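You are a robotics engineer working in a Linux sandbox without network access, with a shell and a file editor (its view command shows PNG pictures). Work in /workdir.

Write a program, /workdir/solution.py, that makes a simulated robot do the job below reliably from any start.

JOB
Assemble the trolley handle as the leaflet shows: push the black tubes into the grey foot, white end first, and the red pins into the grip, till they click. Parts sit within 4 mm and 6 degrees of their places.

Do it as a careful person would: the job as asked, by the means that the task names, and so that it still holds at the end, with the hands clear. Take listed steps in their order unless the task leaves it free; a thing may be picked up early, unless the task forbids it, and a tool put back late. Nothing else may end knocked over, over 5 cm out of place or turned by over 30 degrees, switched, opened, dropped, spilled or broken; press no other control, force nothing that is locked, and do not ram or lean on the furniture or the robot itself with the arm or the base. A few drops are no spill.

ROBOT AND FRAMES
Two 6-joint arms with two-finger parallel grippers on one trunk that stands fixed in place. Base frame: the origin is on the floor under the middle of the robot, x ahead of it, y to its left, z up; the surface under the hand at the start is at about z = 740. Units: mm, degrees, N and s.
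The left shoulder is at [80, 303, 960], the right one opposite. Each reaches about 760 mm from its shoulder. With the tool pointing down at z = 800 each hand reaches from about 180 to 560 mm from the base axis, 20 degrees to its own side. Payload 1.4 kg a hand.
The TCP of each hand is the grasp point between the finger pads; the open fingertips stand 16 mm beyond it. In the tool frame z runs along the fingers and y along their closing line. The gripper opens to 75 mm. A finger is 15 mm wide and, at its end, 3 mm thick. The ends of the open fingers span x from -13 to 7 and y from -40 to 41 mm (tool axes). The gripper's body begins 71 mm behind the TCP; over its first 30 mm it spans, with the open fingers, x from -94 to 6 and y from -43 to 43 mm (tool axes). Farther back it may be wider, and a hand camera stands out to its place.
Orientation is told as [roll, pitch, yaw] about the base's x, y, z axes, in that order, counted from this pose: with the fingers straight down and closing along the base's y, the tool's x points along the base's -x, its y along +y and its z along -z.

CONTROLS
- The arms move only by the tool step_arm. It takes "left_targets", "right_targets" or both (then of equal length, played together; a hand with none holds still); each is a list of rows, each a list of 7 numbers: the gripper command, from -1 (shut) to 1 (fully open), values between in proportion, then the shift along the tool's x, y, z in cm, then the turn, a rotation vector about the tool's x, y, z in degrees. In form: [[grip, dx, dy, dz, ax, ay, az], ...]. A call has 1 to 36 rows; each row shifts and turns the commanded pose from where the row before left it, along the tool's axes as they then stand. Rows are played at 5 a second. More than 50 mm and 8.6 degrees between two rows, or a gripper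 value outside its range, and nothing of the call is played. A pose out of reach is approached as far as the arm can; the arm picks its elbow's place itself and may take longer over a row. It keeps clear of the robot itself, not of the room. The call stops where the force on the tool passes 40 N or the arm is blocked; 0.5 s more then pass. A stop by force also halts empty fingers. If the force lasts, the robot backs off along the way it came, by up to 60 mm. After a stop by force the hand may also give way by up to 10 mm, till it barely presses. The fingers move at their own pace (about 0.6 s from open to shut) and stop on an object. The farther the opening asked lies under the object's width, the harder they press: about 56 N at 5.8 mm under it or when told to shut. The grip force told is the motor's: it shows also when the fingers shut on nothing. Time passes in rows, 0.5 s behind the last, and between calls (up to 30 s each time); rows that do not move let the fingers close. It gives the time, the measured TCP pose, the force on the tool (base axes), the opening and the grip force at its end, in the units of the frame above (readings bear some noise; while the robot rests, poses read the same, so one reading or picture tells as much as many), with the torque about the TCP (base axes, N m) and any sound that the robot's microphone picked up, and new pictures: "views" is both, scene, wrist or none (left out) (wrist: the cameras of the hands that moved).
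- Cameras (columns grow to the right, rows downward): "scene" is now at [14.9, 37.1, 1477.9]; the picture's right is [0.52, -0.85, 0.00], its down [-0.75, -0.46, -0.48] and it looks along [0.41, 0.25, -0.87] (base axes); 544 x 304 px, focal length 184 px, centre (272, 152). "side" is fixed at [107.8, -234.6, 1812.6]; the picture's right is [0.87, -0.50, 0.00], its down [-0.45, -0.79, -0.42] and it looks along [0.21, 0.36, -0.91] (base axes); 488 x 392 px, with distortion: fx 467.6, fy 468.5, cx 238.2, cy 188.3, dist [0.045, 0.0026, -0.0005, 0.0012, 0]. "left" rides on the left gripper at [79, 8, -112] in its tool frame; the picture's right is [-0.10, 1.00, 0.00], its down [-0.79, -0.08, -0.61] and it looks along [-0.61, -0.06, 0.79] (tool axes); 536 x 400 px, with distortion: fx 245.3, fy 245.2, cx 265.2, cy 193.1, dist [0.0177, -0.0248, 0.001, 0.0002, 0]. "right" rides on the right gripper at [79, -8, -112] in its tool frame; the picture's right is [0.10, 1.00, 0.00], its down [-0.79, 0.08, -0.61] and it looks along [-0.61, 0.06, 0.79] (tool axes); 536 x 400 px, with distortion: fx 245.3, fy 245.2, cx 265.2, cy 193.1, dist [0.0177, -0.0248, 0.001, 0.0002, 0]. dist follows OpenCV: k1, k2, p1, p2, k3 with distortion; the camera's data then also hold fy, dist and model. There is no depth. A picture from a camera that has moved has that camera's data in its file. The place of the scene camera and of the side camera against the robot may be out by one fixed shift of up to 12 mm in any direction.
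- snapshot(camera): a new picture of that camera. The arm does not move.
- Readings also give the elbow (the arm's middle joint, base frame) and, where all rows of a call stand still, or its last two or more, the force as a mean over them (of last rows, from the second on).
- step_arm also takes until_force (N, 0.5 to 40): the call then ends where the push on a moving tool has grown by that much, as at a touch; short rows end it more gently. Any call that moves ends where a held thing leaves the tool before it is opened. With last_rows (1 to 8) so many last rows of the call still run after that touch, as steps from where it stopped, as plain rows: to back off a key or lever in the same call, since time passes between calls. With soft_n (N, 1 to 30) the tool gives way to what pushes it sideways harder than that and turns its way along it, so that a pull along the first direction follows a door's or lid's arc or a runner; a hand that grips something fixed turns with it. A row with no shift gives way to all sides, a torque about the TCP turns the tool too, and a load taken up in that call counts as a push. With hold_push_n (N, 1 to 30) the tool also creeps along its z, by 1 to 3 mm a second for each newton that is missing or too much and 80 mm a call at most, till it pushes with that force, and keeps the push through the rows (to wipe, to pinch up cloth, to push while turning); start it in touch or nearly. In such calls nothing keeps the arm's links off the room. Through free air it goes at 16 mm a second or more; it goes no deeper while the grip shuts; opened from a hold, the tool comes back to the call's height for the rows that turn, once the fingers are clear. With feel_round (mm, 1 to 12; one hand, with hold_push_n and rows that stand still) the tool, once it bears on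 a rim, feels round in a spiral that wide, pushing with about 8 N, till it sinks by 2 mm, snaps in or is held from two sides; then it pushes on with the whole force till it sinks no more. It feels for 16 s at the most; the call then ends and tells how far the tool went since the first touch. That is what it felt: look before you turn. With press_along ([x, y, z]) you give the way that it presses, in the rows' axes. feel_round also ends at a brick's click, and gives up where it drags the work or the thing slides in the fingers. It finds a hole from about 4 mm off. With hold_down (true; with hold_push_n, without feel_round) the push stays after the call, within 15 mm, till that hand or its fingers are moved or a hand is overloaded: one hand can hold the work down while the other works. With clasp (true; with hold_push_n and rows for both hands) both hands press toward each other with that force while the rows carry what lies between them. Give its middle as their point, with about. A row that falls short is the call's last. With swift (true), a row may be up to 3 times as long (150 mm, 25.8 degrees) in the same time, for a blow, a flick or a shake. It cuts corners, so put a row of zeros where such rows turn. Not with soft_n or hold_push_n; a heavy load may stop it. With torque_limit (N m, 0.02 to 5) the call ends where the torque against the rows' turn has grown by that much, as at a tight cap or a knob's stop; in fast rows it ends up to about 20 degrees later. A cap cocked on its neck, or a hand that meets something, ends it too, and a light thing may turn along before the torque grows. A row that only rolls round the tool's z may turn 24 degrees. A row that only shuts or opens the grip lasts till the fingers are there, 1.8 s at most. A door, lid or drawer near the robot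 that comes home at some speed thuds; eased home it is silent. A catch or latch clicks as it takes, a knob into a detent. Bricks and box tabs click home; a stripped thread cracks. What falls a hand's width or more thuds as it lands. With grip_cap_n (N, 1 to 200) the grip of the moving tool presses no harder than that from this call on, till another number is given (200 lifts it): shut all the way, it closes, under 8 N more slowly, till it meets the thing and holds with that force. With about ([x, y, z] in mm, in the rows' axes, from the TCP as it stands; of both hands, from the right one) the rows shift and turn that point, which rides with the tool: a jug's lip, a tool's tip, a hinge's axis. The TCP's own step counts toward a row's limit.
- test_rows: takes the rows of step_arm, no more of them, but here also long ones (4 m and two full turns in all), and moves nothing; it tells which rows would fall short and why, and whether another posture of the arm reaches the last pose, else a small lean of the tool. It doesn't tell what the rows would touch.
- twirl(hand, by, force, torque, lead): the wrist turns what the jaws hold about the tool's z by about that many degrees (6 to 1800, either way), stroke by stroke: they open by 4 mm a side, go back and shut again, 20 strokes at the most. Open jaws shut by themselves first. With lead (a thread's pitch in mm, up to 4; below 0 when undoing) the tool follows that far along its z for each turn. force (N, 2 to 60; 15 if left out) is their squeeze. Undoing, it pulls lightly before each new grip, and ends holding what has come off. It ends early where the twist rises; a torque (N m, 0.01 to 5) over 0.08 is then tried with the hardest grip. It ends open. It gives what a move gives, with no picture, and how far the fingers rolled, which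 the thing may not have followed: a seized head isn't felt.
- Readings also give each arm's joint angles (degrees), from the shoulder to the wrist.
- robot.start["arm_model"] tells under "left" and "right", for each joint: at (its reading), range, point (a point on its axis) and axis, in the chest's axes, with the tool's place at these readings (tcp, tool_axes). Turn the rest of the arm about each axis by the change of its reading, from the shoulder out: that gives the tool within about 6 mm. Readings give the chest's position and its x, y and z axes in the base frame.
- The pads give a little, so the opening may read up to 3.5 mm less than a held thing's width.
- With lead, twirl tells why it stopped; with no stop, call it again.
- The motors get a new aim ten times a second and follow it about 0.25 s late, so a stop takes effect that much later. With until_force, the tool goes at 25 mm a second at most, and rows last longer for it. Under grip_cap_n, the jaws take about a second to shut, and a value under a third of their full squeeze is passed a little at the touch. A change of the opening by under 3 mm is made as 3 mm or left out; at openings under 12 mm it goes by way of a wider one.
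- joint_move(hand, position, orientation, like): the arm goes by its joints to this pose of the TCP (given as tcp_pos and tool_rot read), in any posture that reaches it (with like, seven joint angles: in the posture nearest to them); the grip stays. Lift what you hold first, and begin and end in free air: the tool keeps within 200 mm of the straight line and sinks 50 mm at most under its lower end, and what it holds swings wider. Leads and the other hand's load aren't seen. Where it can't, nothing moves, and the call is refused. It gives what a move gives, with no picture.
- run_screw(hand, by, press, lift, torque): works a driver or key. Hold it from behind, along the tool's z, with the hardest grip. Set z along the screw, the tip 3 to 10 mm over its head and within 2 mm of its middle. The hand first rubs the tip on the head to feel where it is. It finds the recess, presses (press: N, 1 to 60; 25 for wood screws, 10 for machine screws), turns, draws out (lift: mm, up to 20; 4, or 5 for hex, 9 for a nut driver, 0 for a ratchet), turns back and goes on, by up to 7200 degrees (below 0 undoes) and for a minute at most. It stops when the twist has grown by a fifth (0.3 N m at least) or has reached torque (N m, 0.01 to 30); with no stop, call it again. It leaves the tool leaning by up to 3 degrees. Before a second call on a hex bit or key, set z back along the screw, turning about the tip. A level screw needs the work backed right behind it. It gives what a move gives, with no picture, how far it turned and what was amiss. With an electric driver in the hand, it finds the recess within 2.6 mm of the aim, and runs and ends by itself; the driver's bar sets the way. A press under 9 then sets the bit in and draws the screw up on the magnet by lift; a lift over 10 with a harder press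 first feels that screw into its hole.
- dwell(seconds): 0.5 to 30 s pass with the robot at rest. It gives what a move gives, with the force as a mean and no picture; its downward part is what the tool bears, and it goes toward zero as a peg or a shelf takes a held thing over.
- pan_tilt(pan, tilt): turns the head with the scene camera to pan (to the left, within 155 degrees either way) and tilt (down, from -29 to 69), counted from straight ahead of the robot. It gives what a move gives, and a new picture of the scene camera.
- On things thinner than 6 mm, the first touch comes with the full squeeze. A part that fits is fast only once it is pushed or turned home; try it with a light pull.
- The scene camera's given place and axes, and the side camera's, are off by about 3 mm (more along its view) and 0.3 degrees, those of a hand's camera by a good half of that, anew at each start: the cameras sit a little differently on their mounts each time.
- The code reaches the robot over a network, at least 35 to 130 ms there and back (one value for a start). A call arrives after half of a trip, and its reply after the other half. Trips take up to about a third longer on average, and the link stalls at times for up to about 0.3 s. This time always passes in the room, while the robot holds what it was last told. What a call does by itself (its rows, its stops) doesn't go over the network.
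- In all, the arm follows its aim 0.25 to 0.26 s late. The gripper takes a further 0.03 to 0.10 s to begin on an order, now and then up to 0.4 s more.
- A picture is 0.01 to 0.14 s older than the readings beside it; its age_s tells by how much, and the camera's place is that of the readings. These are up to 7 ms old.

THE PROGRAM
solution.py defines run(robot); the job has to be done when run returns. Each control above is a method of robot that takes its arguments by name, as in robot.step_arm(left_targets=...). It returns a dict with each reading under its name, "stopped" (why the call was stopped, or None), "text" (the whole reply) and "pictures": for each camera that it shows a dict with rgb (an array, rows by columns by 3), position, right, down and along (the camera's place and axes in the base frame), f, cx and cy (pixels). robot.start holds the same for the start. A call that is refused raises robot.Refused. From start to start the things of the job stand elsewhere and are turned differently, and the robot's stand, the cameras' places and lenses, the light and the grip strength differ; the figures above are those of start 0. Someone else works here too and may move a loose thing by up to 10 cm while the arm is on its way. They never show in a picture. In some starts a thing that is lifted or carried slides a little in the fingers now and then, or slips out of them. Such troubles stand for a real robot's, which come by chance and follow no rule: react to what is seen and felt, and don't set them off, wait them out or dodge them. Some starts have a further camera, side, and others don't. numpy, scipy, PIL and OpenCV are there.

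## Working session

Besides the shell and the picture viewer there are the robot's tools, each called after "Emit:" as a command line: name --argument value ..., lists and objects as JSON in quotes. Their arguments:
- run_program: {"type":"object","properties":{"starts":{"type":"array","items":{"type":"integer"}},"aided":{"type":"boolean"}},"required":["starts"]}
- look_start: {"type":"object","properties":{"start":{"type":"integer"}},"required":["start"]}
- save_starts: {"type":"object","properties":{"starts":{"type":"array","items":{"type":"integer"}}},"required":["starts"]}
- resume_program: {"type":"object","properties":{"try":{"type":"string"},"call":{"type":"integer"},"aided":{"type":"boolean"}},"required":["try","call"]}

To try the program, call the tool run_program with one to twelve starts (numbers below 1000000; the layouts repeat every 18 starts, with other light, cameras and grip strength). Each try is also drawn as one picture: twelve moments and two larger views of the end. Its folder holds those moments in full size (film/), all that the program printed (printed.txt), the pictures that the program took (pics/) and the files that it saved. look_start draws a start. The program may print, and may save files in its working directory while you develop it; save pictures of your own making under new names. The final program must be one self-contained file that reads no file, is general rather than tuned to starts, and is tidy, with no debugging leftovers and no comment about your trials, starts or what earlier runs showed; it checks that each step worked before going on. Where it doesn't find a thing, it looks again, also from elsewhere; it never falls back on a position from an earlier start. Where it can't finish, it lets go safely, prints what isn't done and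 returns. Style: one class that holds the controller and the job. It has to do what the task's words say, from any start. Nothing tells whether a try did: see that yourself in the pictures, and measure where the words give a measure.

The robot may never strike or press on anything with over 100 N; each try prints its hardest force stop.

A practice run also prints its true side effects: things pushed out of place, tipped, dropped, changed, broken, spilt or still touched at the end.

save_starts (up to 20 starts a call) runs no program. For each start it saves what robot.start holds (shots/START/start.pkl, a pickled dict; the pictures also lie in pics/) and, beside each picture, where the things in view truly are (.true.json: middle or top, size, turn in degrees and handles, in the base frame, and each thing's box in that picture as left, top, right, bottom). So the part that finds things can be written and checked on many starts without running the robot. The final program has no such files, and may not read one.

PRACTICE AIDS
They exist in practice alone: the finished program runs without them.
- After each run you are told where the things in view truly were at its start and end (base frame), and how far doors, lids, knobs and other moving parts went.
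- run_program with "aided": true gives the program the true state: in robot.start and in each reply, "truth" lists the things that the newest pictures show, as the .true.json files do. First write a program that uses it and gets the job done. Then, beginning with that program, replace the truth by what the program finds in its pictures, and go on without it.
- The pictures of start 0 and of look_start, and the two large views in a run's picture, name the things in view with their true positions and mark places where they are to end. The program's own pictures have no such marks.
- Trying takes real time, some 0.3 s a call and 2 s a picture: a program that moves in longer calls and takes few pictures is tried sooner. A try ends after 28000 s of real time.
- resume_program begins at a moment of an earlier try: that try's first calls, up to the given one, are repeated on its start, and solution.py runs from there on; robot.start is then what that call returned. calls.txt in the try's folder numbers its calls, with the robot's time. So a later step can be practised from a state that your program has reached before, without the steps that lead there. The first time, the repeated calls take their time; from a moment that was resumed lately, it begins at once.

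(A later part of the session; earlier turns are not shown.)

```bash
cd /workdir && cat src/c_vision.py src/d_state.py
```

```text
# ---------------------------------------------------------------- pictures

GAMMA = 2.2
CELL = 2.5
GRID = np.stack(np.meshgrid(np.arange(40, 900, CELL), np.arange(-760, 760, CELL), indexing='ij'), -1)


def cell_of(points):
    cells = np.round((np.asarray(points)[..., :2] - GRID[0, 0]) / CELL).astype(int)
    return np.clip(cells[..., 0], 0, GRID.shape[0] - 1), np.clip(cells[..., 1], 0, GRID.shape[1] - 1)


def outline_of(cells):
    """The convex outline, in mm, of grid cells as OpenCV lists them."""
    return GRID[tuple(cv2.approxPolyDP(cv2.convexHull(cells), 0.8, True)[:, 0, ::-1].T)]


def ramp(value, start, end):
    return np.clip((value - start) / (end - start), 0, 1).astype(np.float32)


def make_view(picture):
    pose = shift(*picture['position'])
    u, _, v = np.linalg.svd(np.c_[picture['right'], picture['down'], picture['along']])
    pose[:3, :3] = u @ v
    rgb = picture['rgb'].astype(np.float32)
    return NS(rgb=rgb, pose=pose, size=np.array(rgb.shape[1::-1]), maps={}, dist=np.asarray(picture.get('dist', np.zeros(5)), float),
              focal=np.array([picture['f'], picture.get('fy', picture['f'])]), centre=np.array([picture['cx'], picture['cy']]) - 0.5)


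def read_colours(view, bare):
    """Sort the pixels by colour, against the mat's as it shows where the table is expected to be bare."""
    soft = cv2.GaussianBlur(view.rgb, (0, 0), 0.6)
    logs = np.log(soft + 8)
    blue, red, light = logs[..., 2] - logs[..., 0], logs[..., 0] - logs[..., 1], logs.mean(2)
    lit = light > np.log(45)
    sample = bare & lit if (bare & lit).sum() > 500 else lit
    sample = sample & (blue >= np.percentile(blue[sample], 40))
    blue, light = blue - np.median(blue[sample]), light - np.median(light[sample])
    grey = (blue < -0.15) & (light > -1.2)
    depth = np.clip(-np.median(blue[grey]), 0.25, 0.6) if grey.sum() > 500 else 0.35
    red = red - (np.median(red[grey]) if grey.sum() > 500 else 0)
    plain = ((np.abs(blue) < 0.2 * depth) & (np.abs(light) < 0.45)).astype(np.float32)
    near = cv2.blur(np.dstack([light * plain, plain]), (41, 41))
    view.light = light - near[..., 0] / (near[..., 1] + 0.05)
    view.warmth = -blue / depth
    view.mat = ramp(np.maximum(1.6 * view.warmth, 0) + 1.25 * np.abs(view.light), 0.9, 0.45)
    view.red = ramp(red, 0.08, 0.4) * ramp(view.warmth * depth - red, depth + 0.15, depth)
    view.shades = np.dstack([view.rgb.mean(2), 0.7 * (soft[..., 2] - soft[..., 0]), view.rgb[..., 0] - view.rgb[..., 1]]).astype(np.float32)


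def project(view, points):
    """Pixels of points given in the camera's frame."""
    z = np.maximum(points[..., 2], 1.0)
    x, y = points[..., 0] / z, points[..., 1] / z
    r2 = np.minimum(x * x + y * y, 2.6)
    k1, k2, p1, p2, k3 = view.dist
    radial = 1 + r2 * (k1 + r2 * (k2 + r2 * k3))
    bent = np.stack([x * radial + 2 * p1 * x * y + p2 * (r2 + 2 * x * x), y * radial + p1 * (r2 + 2 * y * y) + 2 * p2 * x * y], -1)
    return bent * view.focal + view.centre


def paint(view, solids, T, canvas=None):
    """Fill the outlines of convex solids whose frame stands at T in the camera's."""
    if canvas is None:
        canvas = np.zeros(view.rgb.shape[:2], np.uint8)
    for solid in solids:
        p = apply(T, solid)
        ahead, behind = p[p[:, 2] > 8], p[p[:, 2] <= 8]
        if len(ahead) and len(behind):
            a, b = np.repeat(ahead, len(behind), 0), np.tile(behind, (len(ahead), 1))
            ahead = np.vstack([ahead, a + (b - a) * ((a[:, 2] - 8) / (a[:, 2] - b[:, 2]))[:, None]])
        if len(ahead):
            cv2.fillConvexPoly(canvas, cv2.convexHull(np.clip(project(view, ahead) * 8, -1e5, 1e5).astype(np.int32)), 1, shift=3)
    return canvas


def grown(mask, radius):
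    return cv2.dilate(mask.astype(np.uint8), cv2.getStructuringElement(cv2.MORPH_ELLIPSE, (2 * radius + 1, 2 * radius + 1)))


def lookup(image, pixels):
    out = cv2.remap(image, pixels.reshape(len(pixels), -1, 2).astype(np.float32), None, cv2.INTER_LINEAR, borderValue=0)
    return out.reshape(pixels.shape[:-1] + image.shape[2:])


def pixel_rates(view, T, points):
    """How the points' pixels move with a twist of their frame."""
    p = apply(T, points)
    lens = np.zeros((len(p), 2, 3))
    lens[:, 0, 0], lens[:, 1, 1] = view.focal[0] / p[:, 2], view.focal[1] / p[:, 2]
    lens[:, :, 2] = -view.focal * p[:, :2] / p[:, 2:] ** 2
    by_shift = lens @ T[:3, :3]
    return np.concatenate([by_shift, np.radians(np.cross(points[:, None], by_shift))], 2)


def visible_edges(view, shape, T, others=()):
    """The edge points that the camera sees of a shape at T; others lists (solids, pose, margin) of what may hide them."""
    eye = inv(T)[:3, 3]
    sight = eye - shape.point
    distance = np.linalg.norm(sight, axis=1)
    facing = np.einsum('nk,njk->nj', sight / distance[:, None], shape.faces)
    rim = (facing[:, 0] * facing[:, 1] < 0) & ~shape.hollow
    p = apply(T, shape.point)
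    pixel = project(view, p)
    ok = np.where(shape.smooth, rim, facing.max(1) > np.where(shape.drawn, 0.25, 0.02))
    ok &= (p[:, 2] > 25) & (pixel > 5).all(1) & (pixel < view.size - 6).all(1)
    if shape.colour == 'silver':
        ok &= shape.point[:, 2] > shape.rest - 0.1
    i = np.flatnonzero(ok)
    for body, pose, margin in others:
        if len(i):
            back = inv(pose)
            i = i[~ray_hits(body, back[:3, 3], apply(back, p[i]), 1 - 1 / distance[i], margin)]
    if len(i):
        i = i[~ray_hits(shape.body, eye, shape.point[i], 1 - 0.6 / distance[i], -0.1)]
    tangent = (project(view, apply(T, shape.point[i] + 0.2 * shape.along[i])) - pixel[i]) / 0.2
    span = np.linalg.norm(tangent, axis=1)
    i, tangent, span = i[span > 0.05], tangent[span > 0.05], span[span > 0.05]
    if len(i) < 6:
        return None
    tangent /= span[:, None]
    normal = np.c_[-tangent[:, 1], tangent[:, 0]]
    across = (np.c_[normal / view.focal, np.zeros(len(i))] * p[i, 2:]) @ T[:3, :3]
    outline = shape.body if shape.colour != 'silver' else faces_of([block(shape.boxes[0][:2], shape.boxes[0][2:], (shape.rest - 0.1, shape.rest))])
    solid = [ray_hits(outline, eye, shape.point[i] + s * 1.2 * across, 9.0) for s in (1, -1)]
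    normal[solid[0] & ~solid[1]] *= -1
    return NS(index=i, point=shape.point[i], pixel=pixel[i], normal=normal, tangent=tangent, border=solid[0] != solid[1], length=span * shape.length[i])


def ground_of(view, shape):
    """How much each pixel looks like the ground that this shape stands out from."""
    return 1 - view.red if shape.colour == 'red' else view.mat


def edge_map(view, shape, blur):
    """Per pixel the slope of the ground and the doubled direction of any edge, both about 1 on a clean edge."""
    key = (shape.colour == 'red', blur)
    if key not in view.maps:
        ground = ground_of(view, shape)
        dx, dy = (cv2.Sobel(view.shades[..., :2], cv2.CV_32F, a, b) / 8 for a, b in ((1, 0), (0, 1)))
        power = (dx * dx + dy * dy).sum(2) + 20
        layers = [cv2.Sobel(ground, cv2.CV_32F, a, b) / 8 for a, b in ((1, 0), (0, 1))]
        layers += [(dx * dx - dy * dy).sum(2) / power / 3, (2 * dx * dy).sum(2) / power / 3]
        view.maps[key] = cv2.GaussianBlur(np.dstack(layers), (0, 0), blur) * np.float32(2.5 * np.hypot(blur, 1))
    return view.maps[key]


def search_pose(view, shape, T, edges, spread):
    """The twist, within a covariance, that lays these edges best on the picture's: sampling from coarse to fine."""
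    rng = np.random.default_rng(0)
    weight = edges.length * np.where(edges.border, 1, 0.4)
    k = rng.choice(len(weight), 240, p=weight / weight.sum())
    point, normal = edges.point[k], edges.normal[k]
    wanted = np.c_[normal * edges.border[k, None], 0.5 * (normal[:, 0] ** 2 - normal[:, 1] ** 2), normal.prod(1)].astype(np.float32)
    rates = pixel_rates(view, T, point)
    across = np.einsum('nk,nkj->nj', normal, rates)
    width = np.sqrt(np.einsum('ni,ij,nj->n', across, spread, across).mean())
    whiten = np.linalg.inv(np.linalg.cholesky(spread))
    best, cloud, count = np.zeros((1, 6)), spread, 2500 if width > 4 else 500
    for blur in [b for b in (6.0, 4.0, 2.5) if b < width / 1.5][:3] + [1.5, 1.0, 1.0]:
        twists = np.vstack([best, best[rng.integers(len(best), size=count)] + rng.multivariate_normal(np.zeros(6), cloud, count)])
        moved = point + twists[:, None, :3] + np.cross(np.radians(twists[:, None, 3:]), point)
        pixels = project(view, apply(T, moved).astype(np.float32))
        score = np.einsum('mnk,nk->m', lookup(edge_map(view, shape, blur), pixels), wanted) / len(k) - 0.004 * ((twists @ whiten.T) ** 2).sum(1)
        order = np.argsort(-score)
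        best, count = twists[order[:6]], 500
        cloud = 0.5 * np.cov(twists[order[:25]].T) + 0.001 * spread
    return best[0]


def match_edges(view, shape, edges, reach, crowded):
    """For each edge point the offset to the picture's nearest edge along its normal, and a weight."""
    steps = np.arange(-reach - 2.5, reach + 2.6, 0.5)
    line = edges.pixel[:, None] + steps[None, :, None] * edges.normal[:, None]
    shades = sum(lookup(view.shades, line + t * edges.tangent[:, None]) for t in (-1.2, 0, 1.2)) / 3
    slope = (shades[:, 7:-3] - shades[:, 3:-7]) / 2
    linear = (np.maximum(shades[..., 0], 1) / 128) ** GAMMA * 64 / GAMMA
    strength, sharp = np.hypot(slope[..., 0], slope[..., 1]), np.hypot(linear[:, 7:-3] - linear[:, 3:-7], 0.5 * slope[..., 1])
    if shape.colour == 'red':
        strength = sharp = np.maximum(-slope[..., 2], 0) * edges.border[:, None]
    steps = steps[5:-5]
    peak = np.zeros(sharp.shape, bool)
    peak[:, 1:-1] = (sharp[:, 1:-1] >= sharp[:, :-2]) & (sharp[:, 1:-1] > sharp[:, 2:])
    trust = peak * (strength > 2) * strength ** 2 / (strength ** 2 + 25)
    rows, k = np.arange(len(trust)), np.clip((trust * np.exp(-(steps / reach) ** 2)).argmax(1), 1, len(steps) - 2)
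    a, b, c = (sharp[rows, k + j] for j in (-1, 0, 1))
    offset = np.clip(steps[k] + 0.25 * (a - c) / np.minimum(a - 2 * b + c, -1e-6), -reach, reach)
    gaps = edges.pixel[:, None] - edges.pixel[None]
    aside, ahead = (np.abs(np.einsum('ijk,ik->ij', gaps, way)) for way in (edges.normal, edges.tangent))
    twin = ((aside > 0.3) & (aside < 2.2) & (ahead < edges.length / 2 + 0.5) & (np.abs(edges.normal @ edges.normal.T) > 0.9)).any(1)
    weight = trust[rows, k] * edges.length * np.where(twin, 0.3 * edges.border, 1) * np.where(crowded, 0.5, 1)
    return offset, weight


def fit_pose(view, shape, T, spread, others, clutter):
    """Refine a shape's pose on the picture's edges. Gives the twist, its information, and how well the outline agrees."""
    twist, prior = np.zeros(6), np.linalg.inv(spread)
    edges = visible_edges(view, shape, T, others)
    if edges is None:
        return None
    across = np.einsum('nk,nkj->nj', edges.normal, pixel_rates(view, T, edges.point))
    if np.einsum('ni,ij,nj->n', across, spread, across).max() > 1:
        twist = search_pose(view, shape, T, edges, spread)
    for reach in (3.0, 2.0, 1.5):
        now = T @ from_twist(twist)
        edges = visible_edges(view, shape, now, others)
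        if edges is None:
            return None
        outside = edges.pixel + 3 * edges.normal
        crowded = lookup(clutter, outside) > 0
        offset, weight = match_edges(view, shape, edges, reach, crowded)
        across = np.einsum('nk,nkj->nj', edges.normal, pixel_rates(view, now, edges.point))
        step = np.zeros(6)
        for _ in range(3):
            w = weight / (1 + ((offset - across @ step) / (0.3 * reach)) ** 2) ** 2
            information = across.T @ (across * w[:, None])
            pull = across.T @ (w * offset) + information @ twist
            step = np.linalg.solve(information + prior, pull) - twist
        twist = twist + step
    clear = edges.border & (~crowded | (shape.colour == 'red'))
    ground = ground_of(view, shape)
    contrast = lookup(ground, outside) - lookup(ground, edges.pixel - 2 * edges.normal)
    met = (weight > 0) & (np.abs(offset - across @ step) < 1)
    seen = edges.length[clear].sum()
    return NS(twist=twist, information=information, pull=pull, seen=seen, length=edges.length.sum(),
              agreement=(edges.length * (met | (contrast > 0.5)))[clear].sum() / max(seen, 1e-6),
              support=(edges.length * met).sum() / edges.length.sum())


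def top_view(view, camera, image, height):
    """A picture as it falls on the level plane at some height over the table."""
    points = apply(inv(camera), np.dstack([GRID, np.full(GRID.shape[:2], TABLE + height)]))
    return lookup(image.astype(np.float32), np.where(points[..., 2:] > 20, project(view, points), -9))


def footprint(shape, T, canvas, origin=GRID[0, 0], value=1):
    for box in shape.boxes:
        corners = (apply(T, block(box[:2], box[2:], [0]))[:, :2] - origin) / CELL
        cv2.fillConvexPoly(canvas, cv2.convexHull(np.round(corners[:, ::-1] * 16).astype(np.int32)), value, shift=4)
    return canvas


def stencil(shape, yaw, ring):
    """Weights of the cells inside a footprint and of those in a band round it."""
    half = int((np.abs(shape.boxes).max() * 1.15 + ring) / CELL) + 2
    cells = np.stack(np.meshgrid(*[np.arange(-half, half + 1) * CELL] * 2, indexing='ij'), -1) @ turn('z', yaw)[:2, :2]
    gap = np.min([np.maximum(np.maximum(b[0] - cells[..., 0], cells[..., 0] - b[1]), np.maximum(b[2] - cells[..., 1], cells[..., 1] - b[3]))
                  for b in shape.boxes], 0)
    inside, band = ramp(gap, 0.5, -2.0), ramp(gap, 0, 2.5) * ramp(gap, ring + 1, ring - 1)
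    return inside / inside.sum(), band / band.sum()


def find_shape(view, camera, shape, usable):
    """Where on the table a shape's outline fits the picture best: a list of (score, pose)."""
    wood = ramp(view.warmth, 1.4, 1.9) * (1 - view.red)
    neutral = (1 - view.mat) * (1 - view.red) * (1 - wood)
    solid = {'dark': neutral * np.maximum(ramp(view.light, 0.1, -0.15), 0.3), 'silver': neutral * ramp(view.light, -0.3, 0),
             'red': view.red, 'wood': wood}[shape.colour]
    heights = {'silver': [2 * shape.rest], 'red': [shape.rest]}.get(shape.colour, [0, 2 * shape.rest])
    known = np.min([top_view(view, camera, usable, h) for h in heights], 0)
    filled = np.min([top_view(view, camera, solid, h) for h in heights], 0) * known
    rows, columns = np.nonzero(cv2.blur(filled, (3, 3)) > 0.3)
    if not len(rows):
        return []
    window = np.s_[max(rows.min() - 20, 0):rows.max() + 20, max(columns.min() - 20, 0):columns.max() + 20]
    around = filled if shape.colour != 'red' else np.maximum(filled, cv2.blur(top_view(view, camera, 1 - view.mat, 0), (25, 25)) * known - 0.25)
    evidence, bare = (filled + 0.3 * (1 - known))[window], (around + 0.15 * (1 - known))[window]
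    ring = 4 if shape.colour == 'red' else 8

    def scores(yaw):
        inside, band = stencil(shape, yaw, ring)
        return cv2.filter2D(evidence, -1, inside, borderType=cv2.BORDER_CONSTANT) - cv2.filter2D(bare, -1, band, borderType=cv2.BORDER_CONSTANT)

    mirrored = len(shape.boxes) == 1
    yaws = np.arange(-90, 90, 2.5) if mirrored else np.arange(-180, 180, 15.0 if shape.colour == 'red' else 4.0)
    best, best_yaw = np.full(evidence.shape, -9, np.float32), np.zeros(evidence.shape)
    for yaw in yaws:
        score = scores(yaw)
        best_yaw[score > best] = yaw
        best = np.maximum(best, score)
    found = []
    for _ in range(5):
        cell = np.unravel_index(best.argmax(), best.shape)
        T = flat(*GRID[window][cell], TABLE + shape.rest, best_yaw[cell])
        found.append((float(best[cell]), T))
        best[grown(footprint(shape, T, np.zeros(best.shape, np.uint8), GRID[window][0, 0]), 6) > 0] = -9
    return found


# ---------------------------------------------------------------- the controller and the job

PARTS = ('foot', 'outer 1', 'outer 2', 'bezel', 'inner 1', 'inner 2', 'grip', 'pin 1', 'pin 2')
THINGS = PARTS + ('block',)
JOINT_FRICTION = np.array([0.2, 0.58, 0.2, 0.15, 0.32, 0.25])
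JOINT_SAG = np.array([0.0, -0.35, 0.6, 0.0, 0.0, 0.0])
JOINT_GIVE = np.array([0.05, 0.06, 0.06, 0.6, 0.5, 0.5])
JOINT_PLAY = np.array([0.06, 0.06, 0.06, 0.12, 0.12, 0.12])
FREE = 1e3
HOVER = 60.0
WEIGHT = 0.7
HOLD_DOWN = 16.0

# Where a part can be gripped: x, y, the jaws' turn in the part's frame, and the width between the pads.
PLACES = dict(foot=[(x, 2.85, 0, 34.3) for x in (0, -15, 15, -30, 30)],
              bezel=[(x, -2.25, 0, 25.5) for x in (0, -15, 15, -30, 30)],
              grip=[(x, -24.1, 0, 29.8) for x in (0, -15, 15, -30, 30)] + [(x, 10, 90, 30.8) for x in (-SOCKET, SOCKET)],
              outer=[(0, y, 90, 26) for y in range(-90, 91, 30)],
              inner=[(0, y, 90, 21) for y in range(-120, 121, 30)],
              pin=[(0, -10.75, 90, 15)])


# For each kind of part: the y of its seat in the foot's frame, and how far it slides from the first touch to there.
SEATS = dict(outer=(-105.5, 29.5), bezel=(-214.9, 20.6), inner=(-135.0, 229.4), grip=(-280.0, 29.0))


class Trouble(Exception):
    """A step did not come out as planned."""


def kind_of(name):
    return name.split()[0]


class Assembler:
    """Keeps one estimate of both arms' errors and of every part's pose, and builds the handle with it."""

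    def __init__(self, robot):
        self.robot = robot
        self.reply = robot.start
        self.shapes = part_shapes()
        self.frames, self.P = {}, np.zeros((0, 0))
        self.command = {hand: read_pose(robot.start, hand) for hand in HANDS}
        self.grip = dict.fromkeys(HANDS, 1.0)
        self.views = {}
        self.mat = self.table = np.zeros(GRID.shape[:2], np.uint8)
        self.walls = []
        self.fixtures, self.site, self.clicks, self.troubled = None, None, 0, False
        self.finger_skin = skin(finger_solids(0.1), 6)
        self.arm_skin = [(k, skin([solid], 22)) for k, solid in LOWER_ARM + [(6, solid) for solid in PALM]]
        for hand in HANDS:
            self.add_frame(hand + ' base', None, arm_base(hand) @ from_twist([7, 0, -1, 0, -0.9, 0]), [11, 7, 4, 0.3, 0.4, 0.3])
            arm = self.add_frame(hand, hand + ' base', np.eye(4), np.r_[0.5, 0.5, 0.5, 3, 2, 3, 0.5 * JOINT_GIVE, JOINT_PLAY])
            arm.errors, arm.q = np.r_[JOINT_SAG, JOINT_GIVE, np.zeros(6)], inverse(hand, self.command[hand])
            arm.aim, arm.heading, arm.bias, arm.burden = arm.q, np.zeros(6), np.zeros(6), None
            self.add_frame(hand + ' eye', hand, None, [1.5, 1.5, 1.5, 0.25, 0.25, 0.25])
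        for name in THINGS:
            thing = self.add_frame(name, None, None, np.zeros(6))
            thing.shape, thing.seen, thing.missed, thing.facing, thing.line = self.shapes[kind_of(name)], -1.0, -1.0, 0.0, None
        self.take(robot.start)

    # ---- the estimate: a tree of frames with one covariance over all their errors

    def add_frame(self, name, parent, T, sigma):
        size, count = len(self.P), len(sigma)
        self.P = np.pad(self.P, (0, count))
        self.P[size:, size:] = np.diag(np.square(sigma))
        self.frames[name] = NS(parent=parent, T=T, slot=np.arange(size, size + count), rates=np.eye(6))
        return self.frames[name]

    def pose(self, name, within=None):
        T = np.eye(4)
        while name:
            T, name = self.frames[name].T @ T, self.frames[name].parent
        return inv(self.pose(within)) @ T if within else T

    def rates(self, name, within=None):
        """How the frame's own twist, as seen from another frame, depends on all errors."""
        J, T, link = np.zeros((6, len(self.P))), np.eye(4), name
        while link:
            frame = self.frames[link]
            J[:, frame.slot] = adjoint(inv(T)) @ frame.rates
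            T, link = frame.T @ T, frame.parent
        return J - adjoint(self.pose(within, name)) @ self.rates(within) if within else J

    def spread(self, name, within=None):
        J = self.rates(name, within)
        return J @ self.P @ J.T

    def fuse(self, J, information, pull):
        gain = self.P @ J.T @ np.linalg.inv(np.eye(len(J)) + information @ J @ self.P @ J.T)
        step = gain @ pull
        self.P = self.P - gain @ information @ J @ self.P
        self.P = (self.P + self.P.T) / 2
        for name, frame in self.frames.items():
            if name in HANDS:
                frame.errors = frame.errors + step[frame.slot]
                self.pose_arm(name)
            elif frame.T is not None:
                frame.T = frame.T @ from_twist(step[frame.slot])

    def constrain(self, name, within, T, sigma):
        information = np.diag(1 / np.square(sigma, dtype=float))
        self.fuse(self.rates(name, within), information, information @ to_twist(inv(self.pose(name, within)) @ T))

    def loosen(self, name, sigma):
        slot = self.frames[name].slot
        self.P[slot, slot] += np.square(sigma)

    def attach(self, name, parent):
        """Let a thing ride with another frame from now on."""
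        frame, change = self.frames[name], np.eye(len(self.P))
        change[frame.slot] = self.rates(name, parent)
        frame.T, frame.parent = self.pose(name, parent), parent
        self.P = change @ self.P @ change.T

    def put(self, name, parent, T, sigma):
        """Forget where a thing was and set it anew."""
        frame = self.frames[name]
        frame.T, frame.parent = T, parent
        self.P[frame.slot] = self.P[:, frame.slot] = 0
        self.loosen(name, sigma)

    def lay(self, name, T, shift_sigma, turn_sigma):
        shape = self.frames[name].shape
        give = (0.3, 2.5, 0.1) if shape.colour == 'red' else (0.15, 0.1, 0.2)
        self.put(name, None, flat(T[0, 3], T[1, 3], TABLE + shape.rest, yaw_of(T)), [shift_sigma, shift_sigma, *give, turn_sigma])

    def pose_arm(self, hand):
        arm = self.frames[hand]
        offset, give, play = arm.errors.reshape(3, 6)
        arm.true_q = arm.q + offset + give * arm.load + play
        frames = joint_frames(hand, arm.true_q)
        J, back = jacobian(hand, frames), frames[-1][:3, :3].T
        J = np.vstack([np.radians(back @ J[:3]), back @ J[3:]])
        arm.T, arm.rates = inv(arm_base(hand)) @ frames[-1], np.hstack([J, J * arm.load, J])

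    def take(self, reply):
        """Bring the estimate up to a reply of the robot."""
        self.reply = reply
        for hand in HANDS:
            arm, read = self.frames[hand], read_pose(reply, hand)
            q = inverse(hand, read)
            kept = np.exp(-np.linalg.norm(q - arm.q) / 20)
            play = arm.slot[12:]
            arm.errors[12:] *= kept
            self.P[play] *= kept
            self.P[:, play] *= kept
            self.P[play, play] += (1 - kept ** 2) * JOINT_PLAY ** 2
            arm.q, arm.lead, arm.width = q, inverse(hand, self.command[hand]) - q, reply[hand + '_gripper_width']
            arm.load = own_weight(hand, joint_frames(hand, q)) - JOINT_SPRING * (arm.lead - np.clip(arm.lead, -JOINT_FRICTION - 0.2, JOINT_FRICTION + 0.2))
            self.pose_arm(hand)
            if self.frames[hand + ' eye'].T is None and hand in reply['pictures']:
                self.frames[hand + ' eye'].T = inv(read) @ make_view(reply['pictures'][hand]).pose

    def known(self):
        return [name for name in THINGS if self.frames[name].T is not None]

    def root(self, name):
        while self.frames[name].parent in THINGS:
            name = self.frames[name].parent
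        return name

    def members(self, name):
        return [other for other in self.known() if self.root(other) == self.root(name)]

    def holder(self, name):
        return self.frames[self.root(name)].parent

    def loose(self, name):
        return self.frames[name].T is None or self.frames[name].parent is None and len(self.members(name)) == 1
```

```bash
cd /workdir && cat src/e_see.py src/f_move.py
```

```text
    # ---- seeing

    def robot_solids(self, own=None):
        """The robot and tall fixtures as (solids, pose, margin); the arm that carries the camera is not in its view."""
        solids = [(faces_of([BASE_PLATE] + [solid for solid in self.fixtures or [] if own and np.ptp(solid[:, 2]) > 200]), np.eye(4), 10.0)]
        for hand in HANDS:
            arm = self.frames[hand]
            solids.append((faces_of(finger_solids(arm.width) + PALM), self.pose(hand), 1.5 if hand == own else 3.0))
            if hand != own:
                solids.append((faces_of(arm_solids(hand, arm.true_q)), self.pose(hand + ' base') @ inv(arm_base(hand)), 5.0))
        return solids

    def prepare(self, camera_name):
        view = make_view(self.reply['pictures'][camera_name])
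        view.hand = camera_name if camera_name in HANDS else None
        view.robot, view.clock = self.robot_solids(view.hand), self.reply['clock']
        back = inv(self.camera(view))
        view.covered = np.zeros(view.rgb.shape[:2], np.uint8)
        for body, T, _ in view.robot:
            paint(view, body.solids, back @ T, view.covered)
        patch = prism(outline_of(cv2.findNonZero(self.table)), 0) if self.table.any() else block((280, 560), (-300, 200), [TABLE])
        read_colours(view, (paint(view, [patch], back) > 0) & (view.covered == 0))
        self.views[camera_name] = view
        return view

    def camera(self, view):
        return self.pose(view.hand + ' eye') if view.hand else view.pose

    def painted(self, view, names):
        canvas, back = view.covered.copy(), inv(self.camera(view))
        for name in names:
            paint(view, self.frames[name].shape.bulk.solids, back @ self.pose(name), canvas)
        return canvas

    def in_the_way(self, view, but=()):
        back = inv(self.camera(view))
        things = [(self.frames[name].shape.bulk, self.pose(name), 0.7) for name in self.known() if name not in but]
        return [(body, back @ T, margin) for body, T, margin in view.robot + things]

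    def align_camera(self, view, names):
        """Lay several things on the picture as one, where each alone could be taken for its neighbour."""
        eye, clouds = view.hand + ' eye', []
        anchor = min(names, key=lambda name: np.linalg.norm(self.pose(name, eye)[:3, 3]))
        T = self.pose(anchor, eye)
        for name in names:
            edges = visible_edges(view, self.frames[name].shape, self.pose(name, eye), self.in_the_way(view, [name]))
            if edges is not None:
                clouds.append((apply(self.pose(name, anchor), edges.point), edges.normal, edges.border, edges.length))
        if not clouds:
            return
        edges = NS(**dict(zip(('point', 'normal', 'border', 'length'), map(np.concatenate, zip(*clouds)))))
        across = np.einsum('nk,nkj->nj', edges.normal, pixel_rates(view, T, edges.point))
        spread = self.spread(anchor, eye) + 0.01 * np.eye(6)
        if edges.length.sum() > 150 and np.einsum('ni,ij,nj->n', across, spread, across).mean() > 9:
            twist = search_pose(view, self.shapes['foot'], T, edges, 1.5 * spread)
            information = across.T @ (across * edges.length[:, None]) / edges.length.sum() / 3
            self.fuse(self.rates(anchor, eye), information, information @ twist)

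    def fit(self, view, name, T=None, doubt=np.zeros(6)):
        eye = view.hand + ' eye'
        spread = 2 * self.spread(name, eye) + np.diag(np.square([0.1, 0.1, 0.1, 0.03, 0.03, 0.03]) + np.square(doubt))
        clutter = grown(self.painted(view, [other for other in self.known() if other != name]), 2)
        return fit_pose(view, self.frames[name].shape, self.pose(name, eye) if T is None else T, spread, self.in_the_way(view, [name]), clutter)

    def measure(self, view, name):
        """Fit one thing to a hand's picture and take the result in. Tells whether it agreed, or None where too little shows."""
        thing, fit = self.frames[name], self.fit(view, name)
        if fit is None or fit.seen < (25 if thing.shape.colour == 'red' else 70):
            return None
        if fit.agreement < 0.8:
            thing.missed = view.clock
            return False
        floor = np.diag(np.square([0.2, 0.2, 0.2, 0.1, 0.2, 0.1]))
        soften = np.linalg.inv(4 * np.eye(6) + fit.information @ floor)
        self.fuse(self.rates(name, view.hand + ' eye'), soften @ fit.information, soften @ fit.pull)
        thing.seen = view.clock
        if self.loose(name) and thing.facing < 3:
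            self.check_facing(view, name, fit)
        return True

    def check_facing(self, view, name, fit):
        """Weigh whether a nearly symmetric part lies as thought or turned end for end."""
        thing = self.frames[name]
        T = self.pose(name, view.hand + ' eye') if view.hand else inv(view.pose) @ self.pose(name)
        if kind_of(name) == 'outer':
            for end in (1, -1):
                pixels = project(view, apply(T, block([0], end * np.arange(106, 114.0), [9])))
                if lookup((view.covered == 0).astype(np.float32), pixels).min() > 0.9:
                    thing.facing += end * np.clip(6 * (lookup(view.light, pixels).max() + 0.1), -1, 1) * (2 if view.hand else 0.5)
        elif kind_of(name) in ('foot', 'bezel') and fit:
            rival = self.fit(view, name, T @ turn('z', 180), [1, 2, 0, 0, 0, 0.5])
            thing.facing += (fit.support - rival.support) * fit.length / 30 if rival else 0
        if thing.facing < -0.2:
            thing.facing = -thing.facing
            self.lay(name, self.pose(name) @ turn('z', 180), 3 if view.hand else 6, 2)

    def study(self, hand, first=()):
        """Take in all that the newest picture of a hand shows."""
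        view = self.prepare(hand)
        eye = hand + ' eye'
        near = sorted((np.linalg.norm(self.pose(name, eye)[:3, 3]), name) for name in self.known())
        near = [name for distance, name in near if distance < 520 and name not in first]
        groups = {}
        for name in list(first) + near:
            if kind_of(name) != 'pin':
                groups.setdefault(None if self.loose(name) else self.root(name), []).append(name)
        for names in groups.values():
            if len(names) > 1:
                self.align_camera(view, names)
        for name in sorted(list(first) + near, key=lambda name: kind_of(name) == 'pin'):
            if self.measure(view, name) is False and self.loose(name):
                self.refind(view, name)
        return view

    def usable(self, view, names):
        """The pixels in which the named things are to be sought: on the table, and not explained by anything else."""
        back = inv(self.camera(view))
        off_table = paint(view, [prism(outline_of(cv2.findNonZero(self.table)), 0)], back) == 0
        others = [name for name in self.known() if name not in names and self.frames[name].seen >= self.frames[name].missed]
        return grown(off_table | self.painted(view, others), 4 if view.hand else 1) == 0

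    def refind(self, view, name):
        """Seek a loose thing anywhere in a hand's picture; keep its old pose unless the new one is borne out."""
        thing = self.frames[name]
        before = {key: (frame.T, frame.parent) for key, frame in self.frames.items()}, self.P.copy(), thing.facing
        for score, T in find_shape(view, self.camera(view), thing.shape, self.usable(view, [name]))[:2]:
            if score < 0.5:
                break
            if thing.T is not None and len(thing.shape.boxes) == 1 and T[:3, 1] @ thing.T[:3, 1] < 0:
                T = T @ turn('z', 180)
            self.lay(name, T, 4, 10 if thing.shape.colour == 'red' else 2)
            thing.facing = 0.0
            if self.measure(view, name):
                return True
            (thing.T, thing.parent), self.P, thing.facing = before[0][name], before[1].copy(), before[2]
        return False

    def note_mat(self, view):
        """Add what a picture shows of the mat to the known extent of the table."""
        bare = (view.mat > 0.8) & (np.abs(view.warmth) < 0.3) & (view.covered == 0)
        bare = top_view(view, self.camera(view), cv2.erode(bare.astype(np.uint8), np.ones((3, 3))), 0) > 0.9
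        if view.hand:
            bare &= np.linalg.norm(GRID - self.camera(view)[:2, 3], axis=2) < 350
        bare = cv2.morphologyEx(bare.astype(np.uint8), cv2.MORPH_OPEN, np.ones((7, 7)))
        _, labels, stats, _ = cv2.connectedComponentsWithStats(grown(self.mat | bare, 10))
        self.mat = (self.mat | bare) & (labels == 1 + stats[1:, cv2.CC_STAT_AREA].argmax())
        self.table = cv2.fillConvexPoly(np.zeros_like(self.mat), cv2.convexHull(cv2.findNonZero(self.mat)), 1)

    def read_scene(self, names):
        """Set the named things where the head's picture shows them."""
        view = self.prepare('scene')
        self.note_mat(view)
        usable, found = self.usable(view, names), []
        for kind in {kind_of(name) for name in names}:
            least = 0.2 if kind == 'pin' else 0.52
            found += [(score, kind, T) for score, T in find_shape(view, view.pose, self.shapes[kind], usable) if score > least]
        taken, names = np.zeros_like(self.table), list(names)
        for _, kind, T in sorted(found, key=lambda item: -item[0]):
            area = footprint(self.shapes[kind], T, np.zeros_like(taken))
            name = next((name for name in names if kind_of(name) == kind), None)
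            if name and (area & taken).sum() < 0.2 * area.sum():
                names.remove(name)
                taken |= area
                self.lay(name, T, 6, 12 if kind == 'pin' else 2)
                self.frames[name].facing, self.frames[name].seen, self.frames[name].missed = 0.0, -1.0, -1.0
                self.check_facing(view, name, None)
        if self.fixtures is None:
            self.note_fixtures(view)
            self.note_walls()

    def note_fixtures(self, view):
        """Whatever else stands on the table, as upright prisms round what it hides of the mat."""
        strange = top_view(view, view.pose, (view.mat < 0.3) & (grown(self.painted(view, self.known()), 3) == 0), 0) > 0.9
        strange = cv2.morphologyEx(strange & cv2.erode(self.table, np.ones((5, 5))), cv2.MORPH_OPEN, np.ones((13, 13)))
        self.fixtures = [prism(outline_of(blob), 270 if cv2.contourArea(blob) * CELL ** 2 > 25000 else 70)
                         for blob in cv2.findContours(strange, cv2.RETR_EXTERNAL, cv2.CHAIN_APPROX_SIMPLE)[0]]

    def note_walls(self):
        """The bench stands in a corner: walls rise behind its far and left edges, and furniture adjoins its right one."""
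        middle, size, yaw = cv2.minAreaRect(outline_of(cv2.findNonZero(self.table)).astype(np.float32))
        yaw += 90 * (size[0] > size[1])
        bench = flat(*middle, TABLE, yaw + 180 * (turn('z', yaw)[:2, 0] @ middle < 0))
        depth, width = min(size) / 2, max(size) / 2
        self.walls = [apply(bench, block(*box)) for box in (((depth, depth + 200), (-1500, 1500), (0, 800)),
                                                            ((-1500, 1500), (width, width + 200), (0, 800)),
                                                            ((-depth, depth), (-width - 200, -width), (0, 100)))]

    # ---- moving

    def true_joints(self, hand, T):
        return inverse(hand, arm_base(hand) @ inv(self.pose(hand + ' base')) @ T)

    def joints_for(self, hand, T, push):
        """The joint readings that put a hand truly at T, and how far beyond them the soft joints must be told to go for a push."""
        arm, q = self.frames[hand], self.true_joints(hand, T)
        frames = joint_frames(hand, q)
        offset, give, play = arm.errors.reshape(3, 6)
        if arm.burden is not None:
            push = push + wrench(T, apply(T, arm.burden), (0, 0, WEIGHT))
        torque = push @ jacobian(hand, frames) / 1000
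        error = offset + give * (own_weight(hand, frames) - torque) + play * np.exp(-np.linalg.norm(q - arm.true_q) / 20)
        return q - error, torque / JOINT_SPRING

    def row(self, hand, A, B):
        step = to_twist(inv(A) @ B)
        return [self.grip[hand], *(step[:3] / 10).tolist(), *step[3:].tolist()]

    def send(self, paths):
        """Play paths of commanded joint angles, one for each hand that moves."""
        rows = {hand: [] for hand in paths}
        for i in range(max(map(len, paths.values()))):
            ends = {hand: (inverse(hand, self.command[hand]), path[min(i, len(path) - 1)]) for hand, path in paths.items()}
            steps = np.array([to_twist(inv(self.command[hand]) @ forward(hand, goal)) for hand, (_, goal) in ends.items()])
            count = int((np.linalg.norm(steps.reshape(-1, 2, 3), axis=2) / (46, 8)).max()) + 1
            for hand, (start, goal) in ends.items():
                for share in np.arange(1, count + 1) / count:
                    T = forward(hand, start + share * (goal - start))
                    rows[hand].append(self.row(hand, self.command[hand], T))
                    self.command[hand] = T
        total = len(next(iter(rows.values())))
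        for batch in np.array_split(np.arange(total), (total + 35) // 36):
            self.step({hand: [rows[hand][i] for i in batch] for hand in paths})

    def step(self, rows, views='none'):
        reply = self.robot.step_arm(**{hand + '_targets': rows[hand] for hand in rows}, views=views)
        self.clicks += 'snap' in reply['text']
        why = reply['stopped'] or ('out of reach' in reply['text'] and 'out of reach')
        if why:
            for hand in rows:
                arm = self.frames[hand]
                self.command[hand] = read_pose(reply, hand)
                arm.aim, arm.heading, arm.bias = inverse(hand, self.command[hand]), np.zeros(6), np.zeros(6)
        self.take(reply)
        if why:
            raise Trouble(why)

    def follow(self, ways, pushes=None):
        """Lead hands through true poses, ahead of the joints' friction; pushes lists the wrench to exert at each pose."""
        paths = {}
        for hand, poses in ways.items():
            arm, paths[hand] = self.frames[hand], []
            before = arm.q
            for T, push in zip(poses, (pushes or {}).get(hand, np.zeros((len(poses), 6)))):
                goal, lead = self.joints_for(hand, T, push)
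                arm.heading = np.clip(arm.heading + (goal - before) / 0.15, -1, 1)
                arm.bias = arm.bias * np.exp(-np.linalg.norm(goal - before) / 80)
                arm.aim = before = goal
                paths[hand].append(np.clip(goal + lead + arm.bias + arm.heading * JOINT_FRICTION, JOINT_LOW - 3, JOINT_HIGH + 3))
        self.send(paths)

    def settle(self, hand, T, point=(0, 0, 10), tolerance=1.3):
        """Correct in free air till a point that rides with the tool is where it would be with the tool at T."""
        arm = self.frames[hand]
        for _ in range(4):
            if np.linalg.norm(apply(self.pose(hand), point) - apply(T, point)) < tolerance:
                break
            short = arm.aim - arm.q
            arm.bias = arm.bias + short * np.where(short * arm.heading > 0, 0.7, 0.3)
            self.follow({hand: [T, T]})

    def move(self, hand, T, pace=10.0):
        self.follow({hand: glide(hand, self.pose(hand), T, pace) + [T]})

    def set_jaws(self, hand, width):
        self.grip[hand] = float(np.clip(width / 37.5 - 1, -1, 1))
        self.step({hand: [[self.grip[hand]] + [0.0] * 6] * 2})

    def look(self, hand, first=()):
        self.step({hand: [[self.grip[hand]] + [0.0] * 6]}, views='wrist')
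        return self.study(hand, first)

    # ---- keeping clear

    def load_of(self, hand):
        return [name for name in self.known() if self.holder(name) == hand]

    def surroundings(self, hand=None, but=()):
        """All that an arm has to keep clear of; without a hand, the other arm is taken to be out of the way."""
        things = [apply(self.pose(name), solid) for name in self.known() if name not in but for solid in self.frames[name].shape.bulk.solids]
        rest = [BASE_PLATE] + self.walls + (self.fixtures or [])
        if hand:
            other = self.frames[OTHER[hand]]
            rest += [apply(self.pose(OTHER[hand]), solid) for solid in finger_solids(other.width) + PALM]
            rest += [apply(self.pose(OTHER[hand] + ' base') @ inv(arm_base(OTHER[hand])), solid) for solid in arm_solids(OTHER[hand], other.true_q)]
        return faces_of(things + rest, [0] * len(things) + [6] * len(rest))

    def spare(self, hand, T):
        q = self.true_joints(hand, T)
        return np.minimum(spare_of(q - self.frames[hand].errors[:6] - JOINT_GIVE * (0, 8, 5, 0, 0, 0)), q[..., 2] - JOINT_LOW[2])

    def fingers(self, T, width):
        return apply(T, self.finger_skin + np.sign(self.finger_skin) * (0, width / 2, 0))

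    def room(self, hand, T, width, world, cargo=np.zeros((0, 3))):
        """The least clearance of a hand at T and of the points that it carries; negative where it would touch."""
        frames = joint_frames(hand, self.true_joints(hand, T))
        base = T @ inv(frames[-1])
        body = np.vstack([apply(base @ frames[k], points) for k, points in self.arm_skin])
        near = np.vstack([self.fingers(T, width), apply(T, cargo)])
        return min(distance_to(world, near).min(), distance_to(world, body).min() - 3, body[:, 2].min() - TABLE - 4)

    def allowed(self, hand, poses):
        """Whether the robot would lead a hand through these poses without stopping short of its own body."""
        poses = poses[::-(len(poses) // 30 + 1)][::-1]
        way = [self.command[hand]] + [forward(hand, self.joints_for(hand, T, np.zeros(6))[0]) for T in poses]
        return 'short' not in self.robot.test_rows(**{hand + '_targets': [self.row(hand, A, B) for A, B in zip(way, way[1:])]})['text']

    def travel(self, hand, T):
        """Go to a pose in free air, over whatever lies between."""
        load, start = self.load_of(hand), self.pose(hand)
        cargo = np.vstack([np.zeros((0, 3))] + [apply(self.pose(name, hand), self.frames[name].shape.skin) for name in load])
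        world, width = self.surroundings(hand, load), self.frames[hand].width
        room = min(12, *(self.room(hand, end, width, world, cargo) for end in (start, T))) - 1
        spare = min(0, *(self.spare(hand, end) for end in (start, T))) - 1
        outside = [shift(max(330 - P[0, 3], 0)) @ P for P in (start, T)]
        for lift in (0, 30, 70, 140, 220):
            for via in ([], outside, [outside[0], ready_pose(hand, 0), outside[1]]):
                top = min(start[2, 3], T[2, 3]) + lift
                stops = [start] + [shift(0, 0, max(top - P[2, 3], 0)) @ P for P in [start] + via + [T]] + [T]
                legs = [glide(hand, A, B) for A, B in zip(stops, stops[1:]) if np.abs(A - B).max() > 1e-3] or [[T]]
                poses = sum(legs, [])
                if (self.spare(hand, np.array(poses)).min() > spare and all(self.room(hand, P, width, world, cargo) > room for P in poses)
                        and self.allowed(hand, poses)):
                    for batch in [poses] if len(poses) < 34 else legs:
                        self.follow({hand: batch + [batch[-1]]})
                    return
        raise Trouble('no free way for the %s hand' % hand)

    def park(self, hand):
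        rest = pointing(260, 470 * SIDE[hand], 950, 25 * SIDE[hand], 10)
        if np.linalg.norm(self.pose(hand)[:3, 3] - rest[:3, 3]) > 50:
            self.travel(hand, rest)
```

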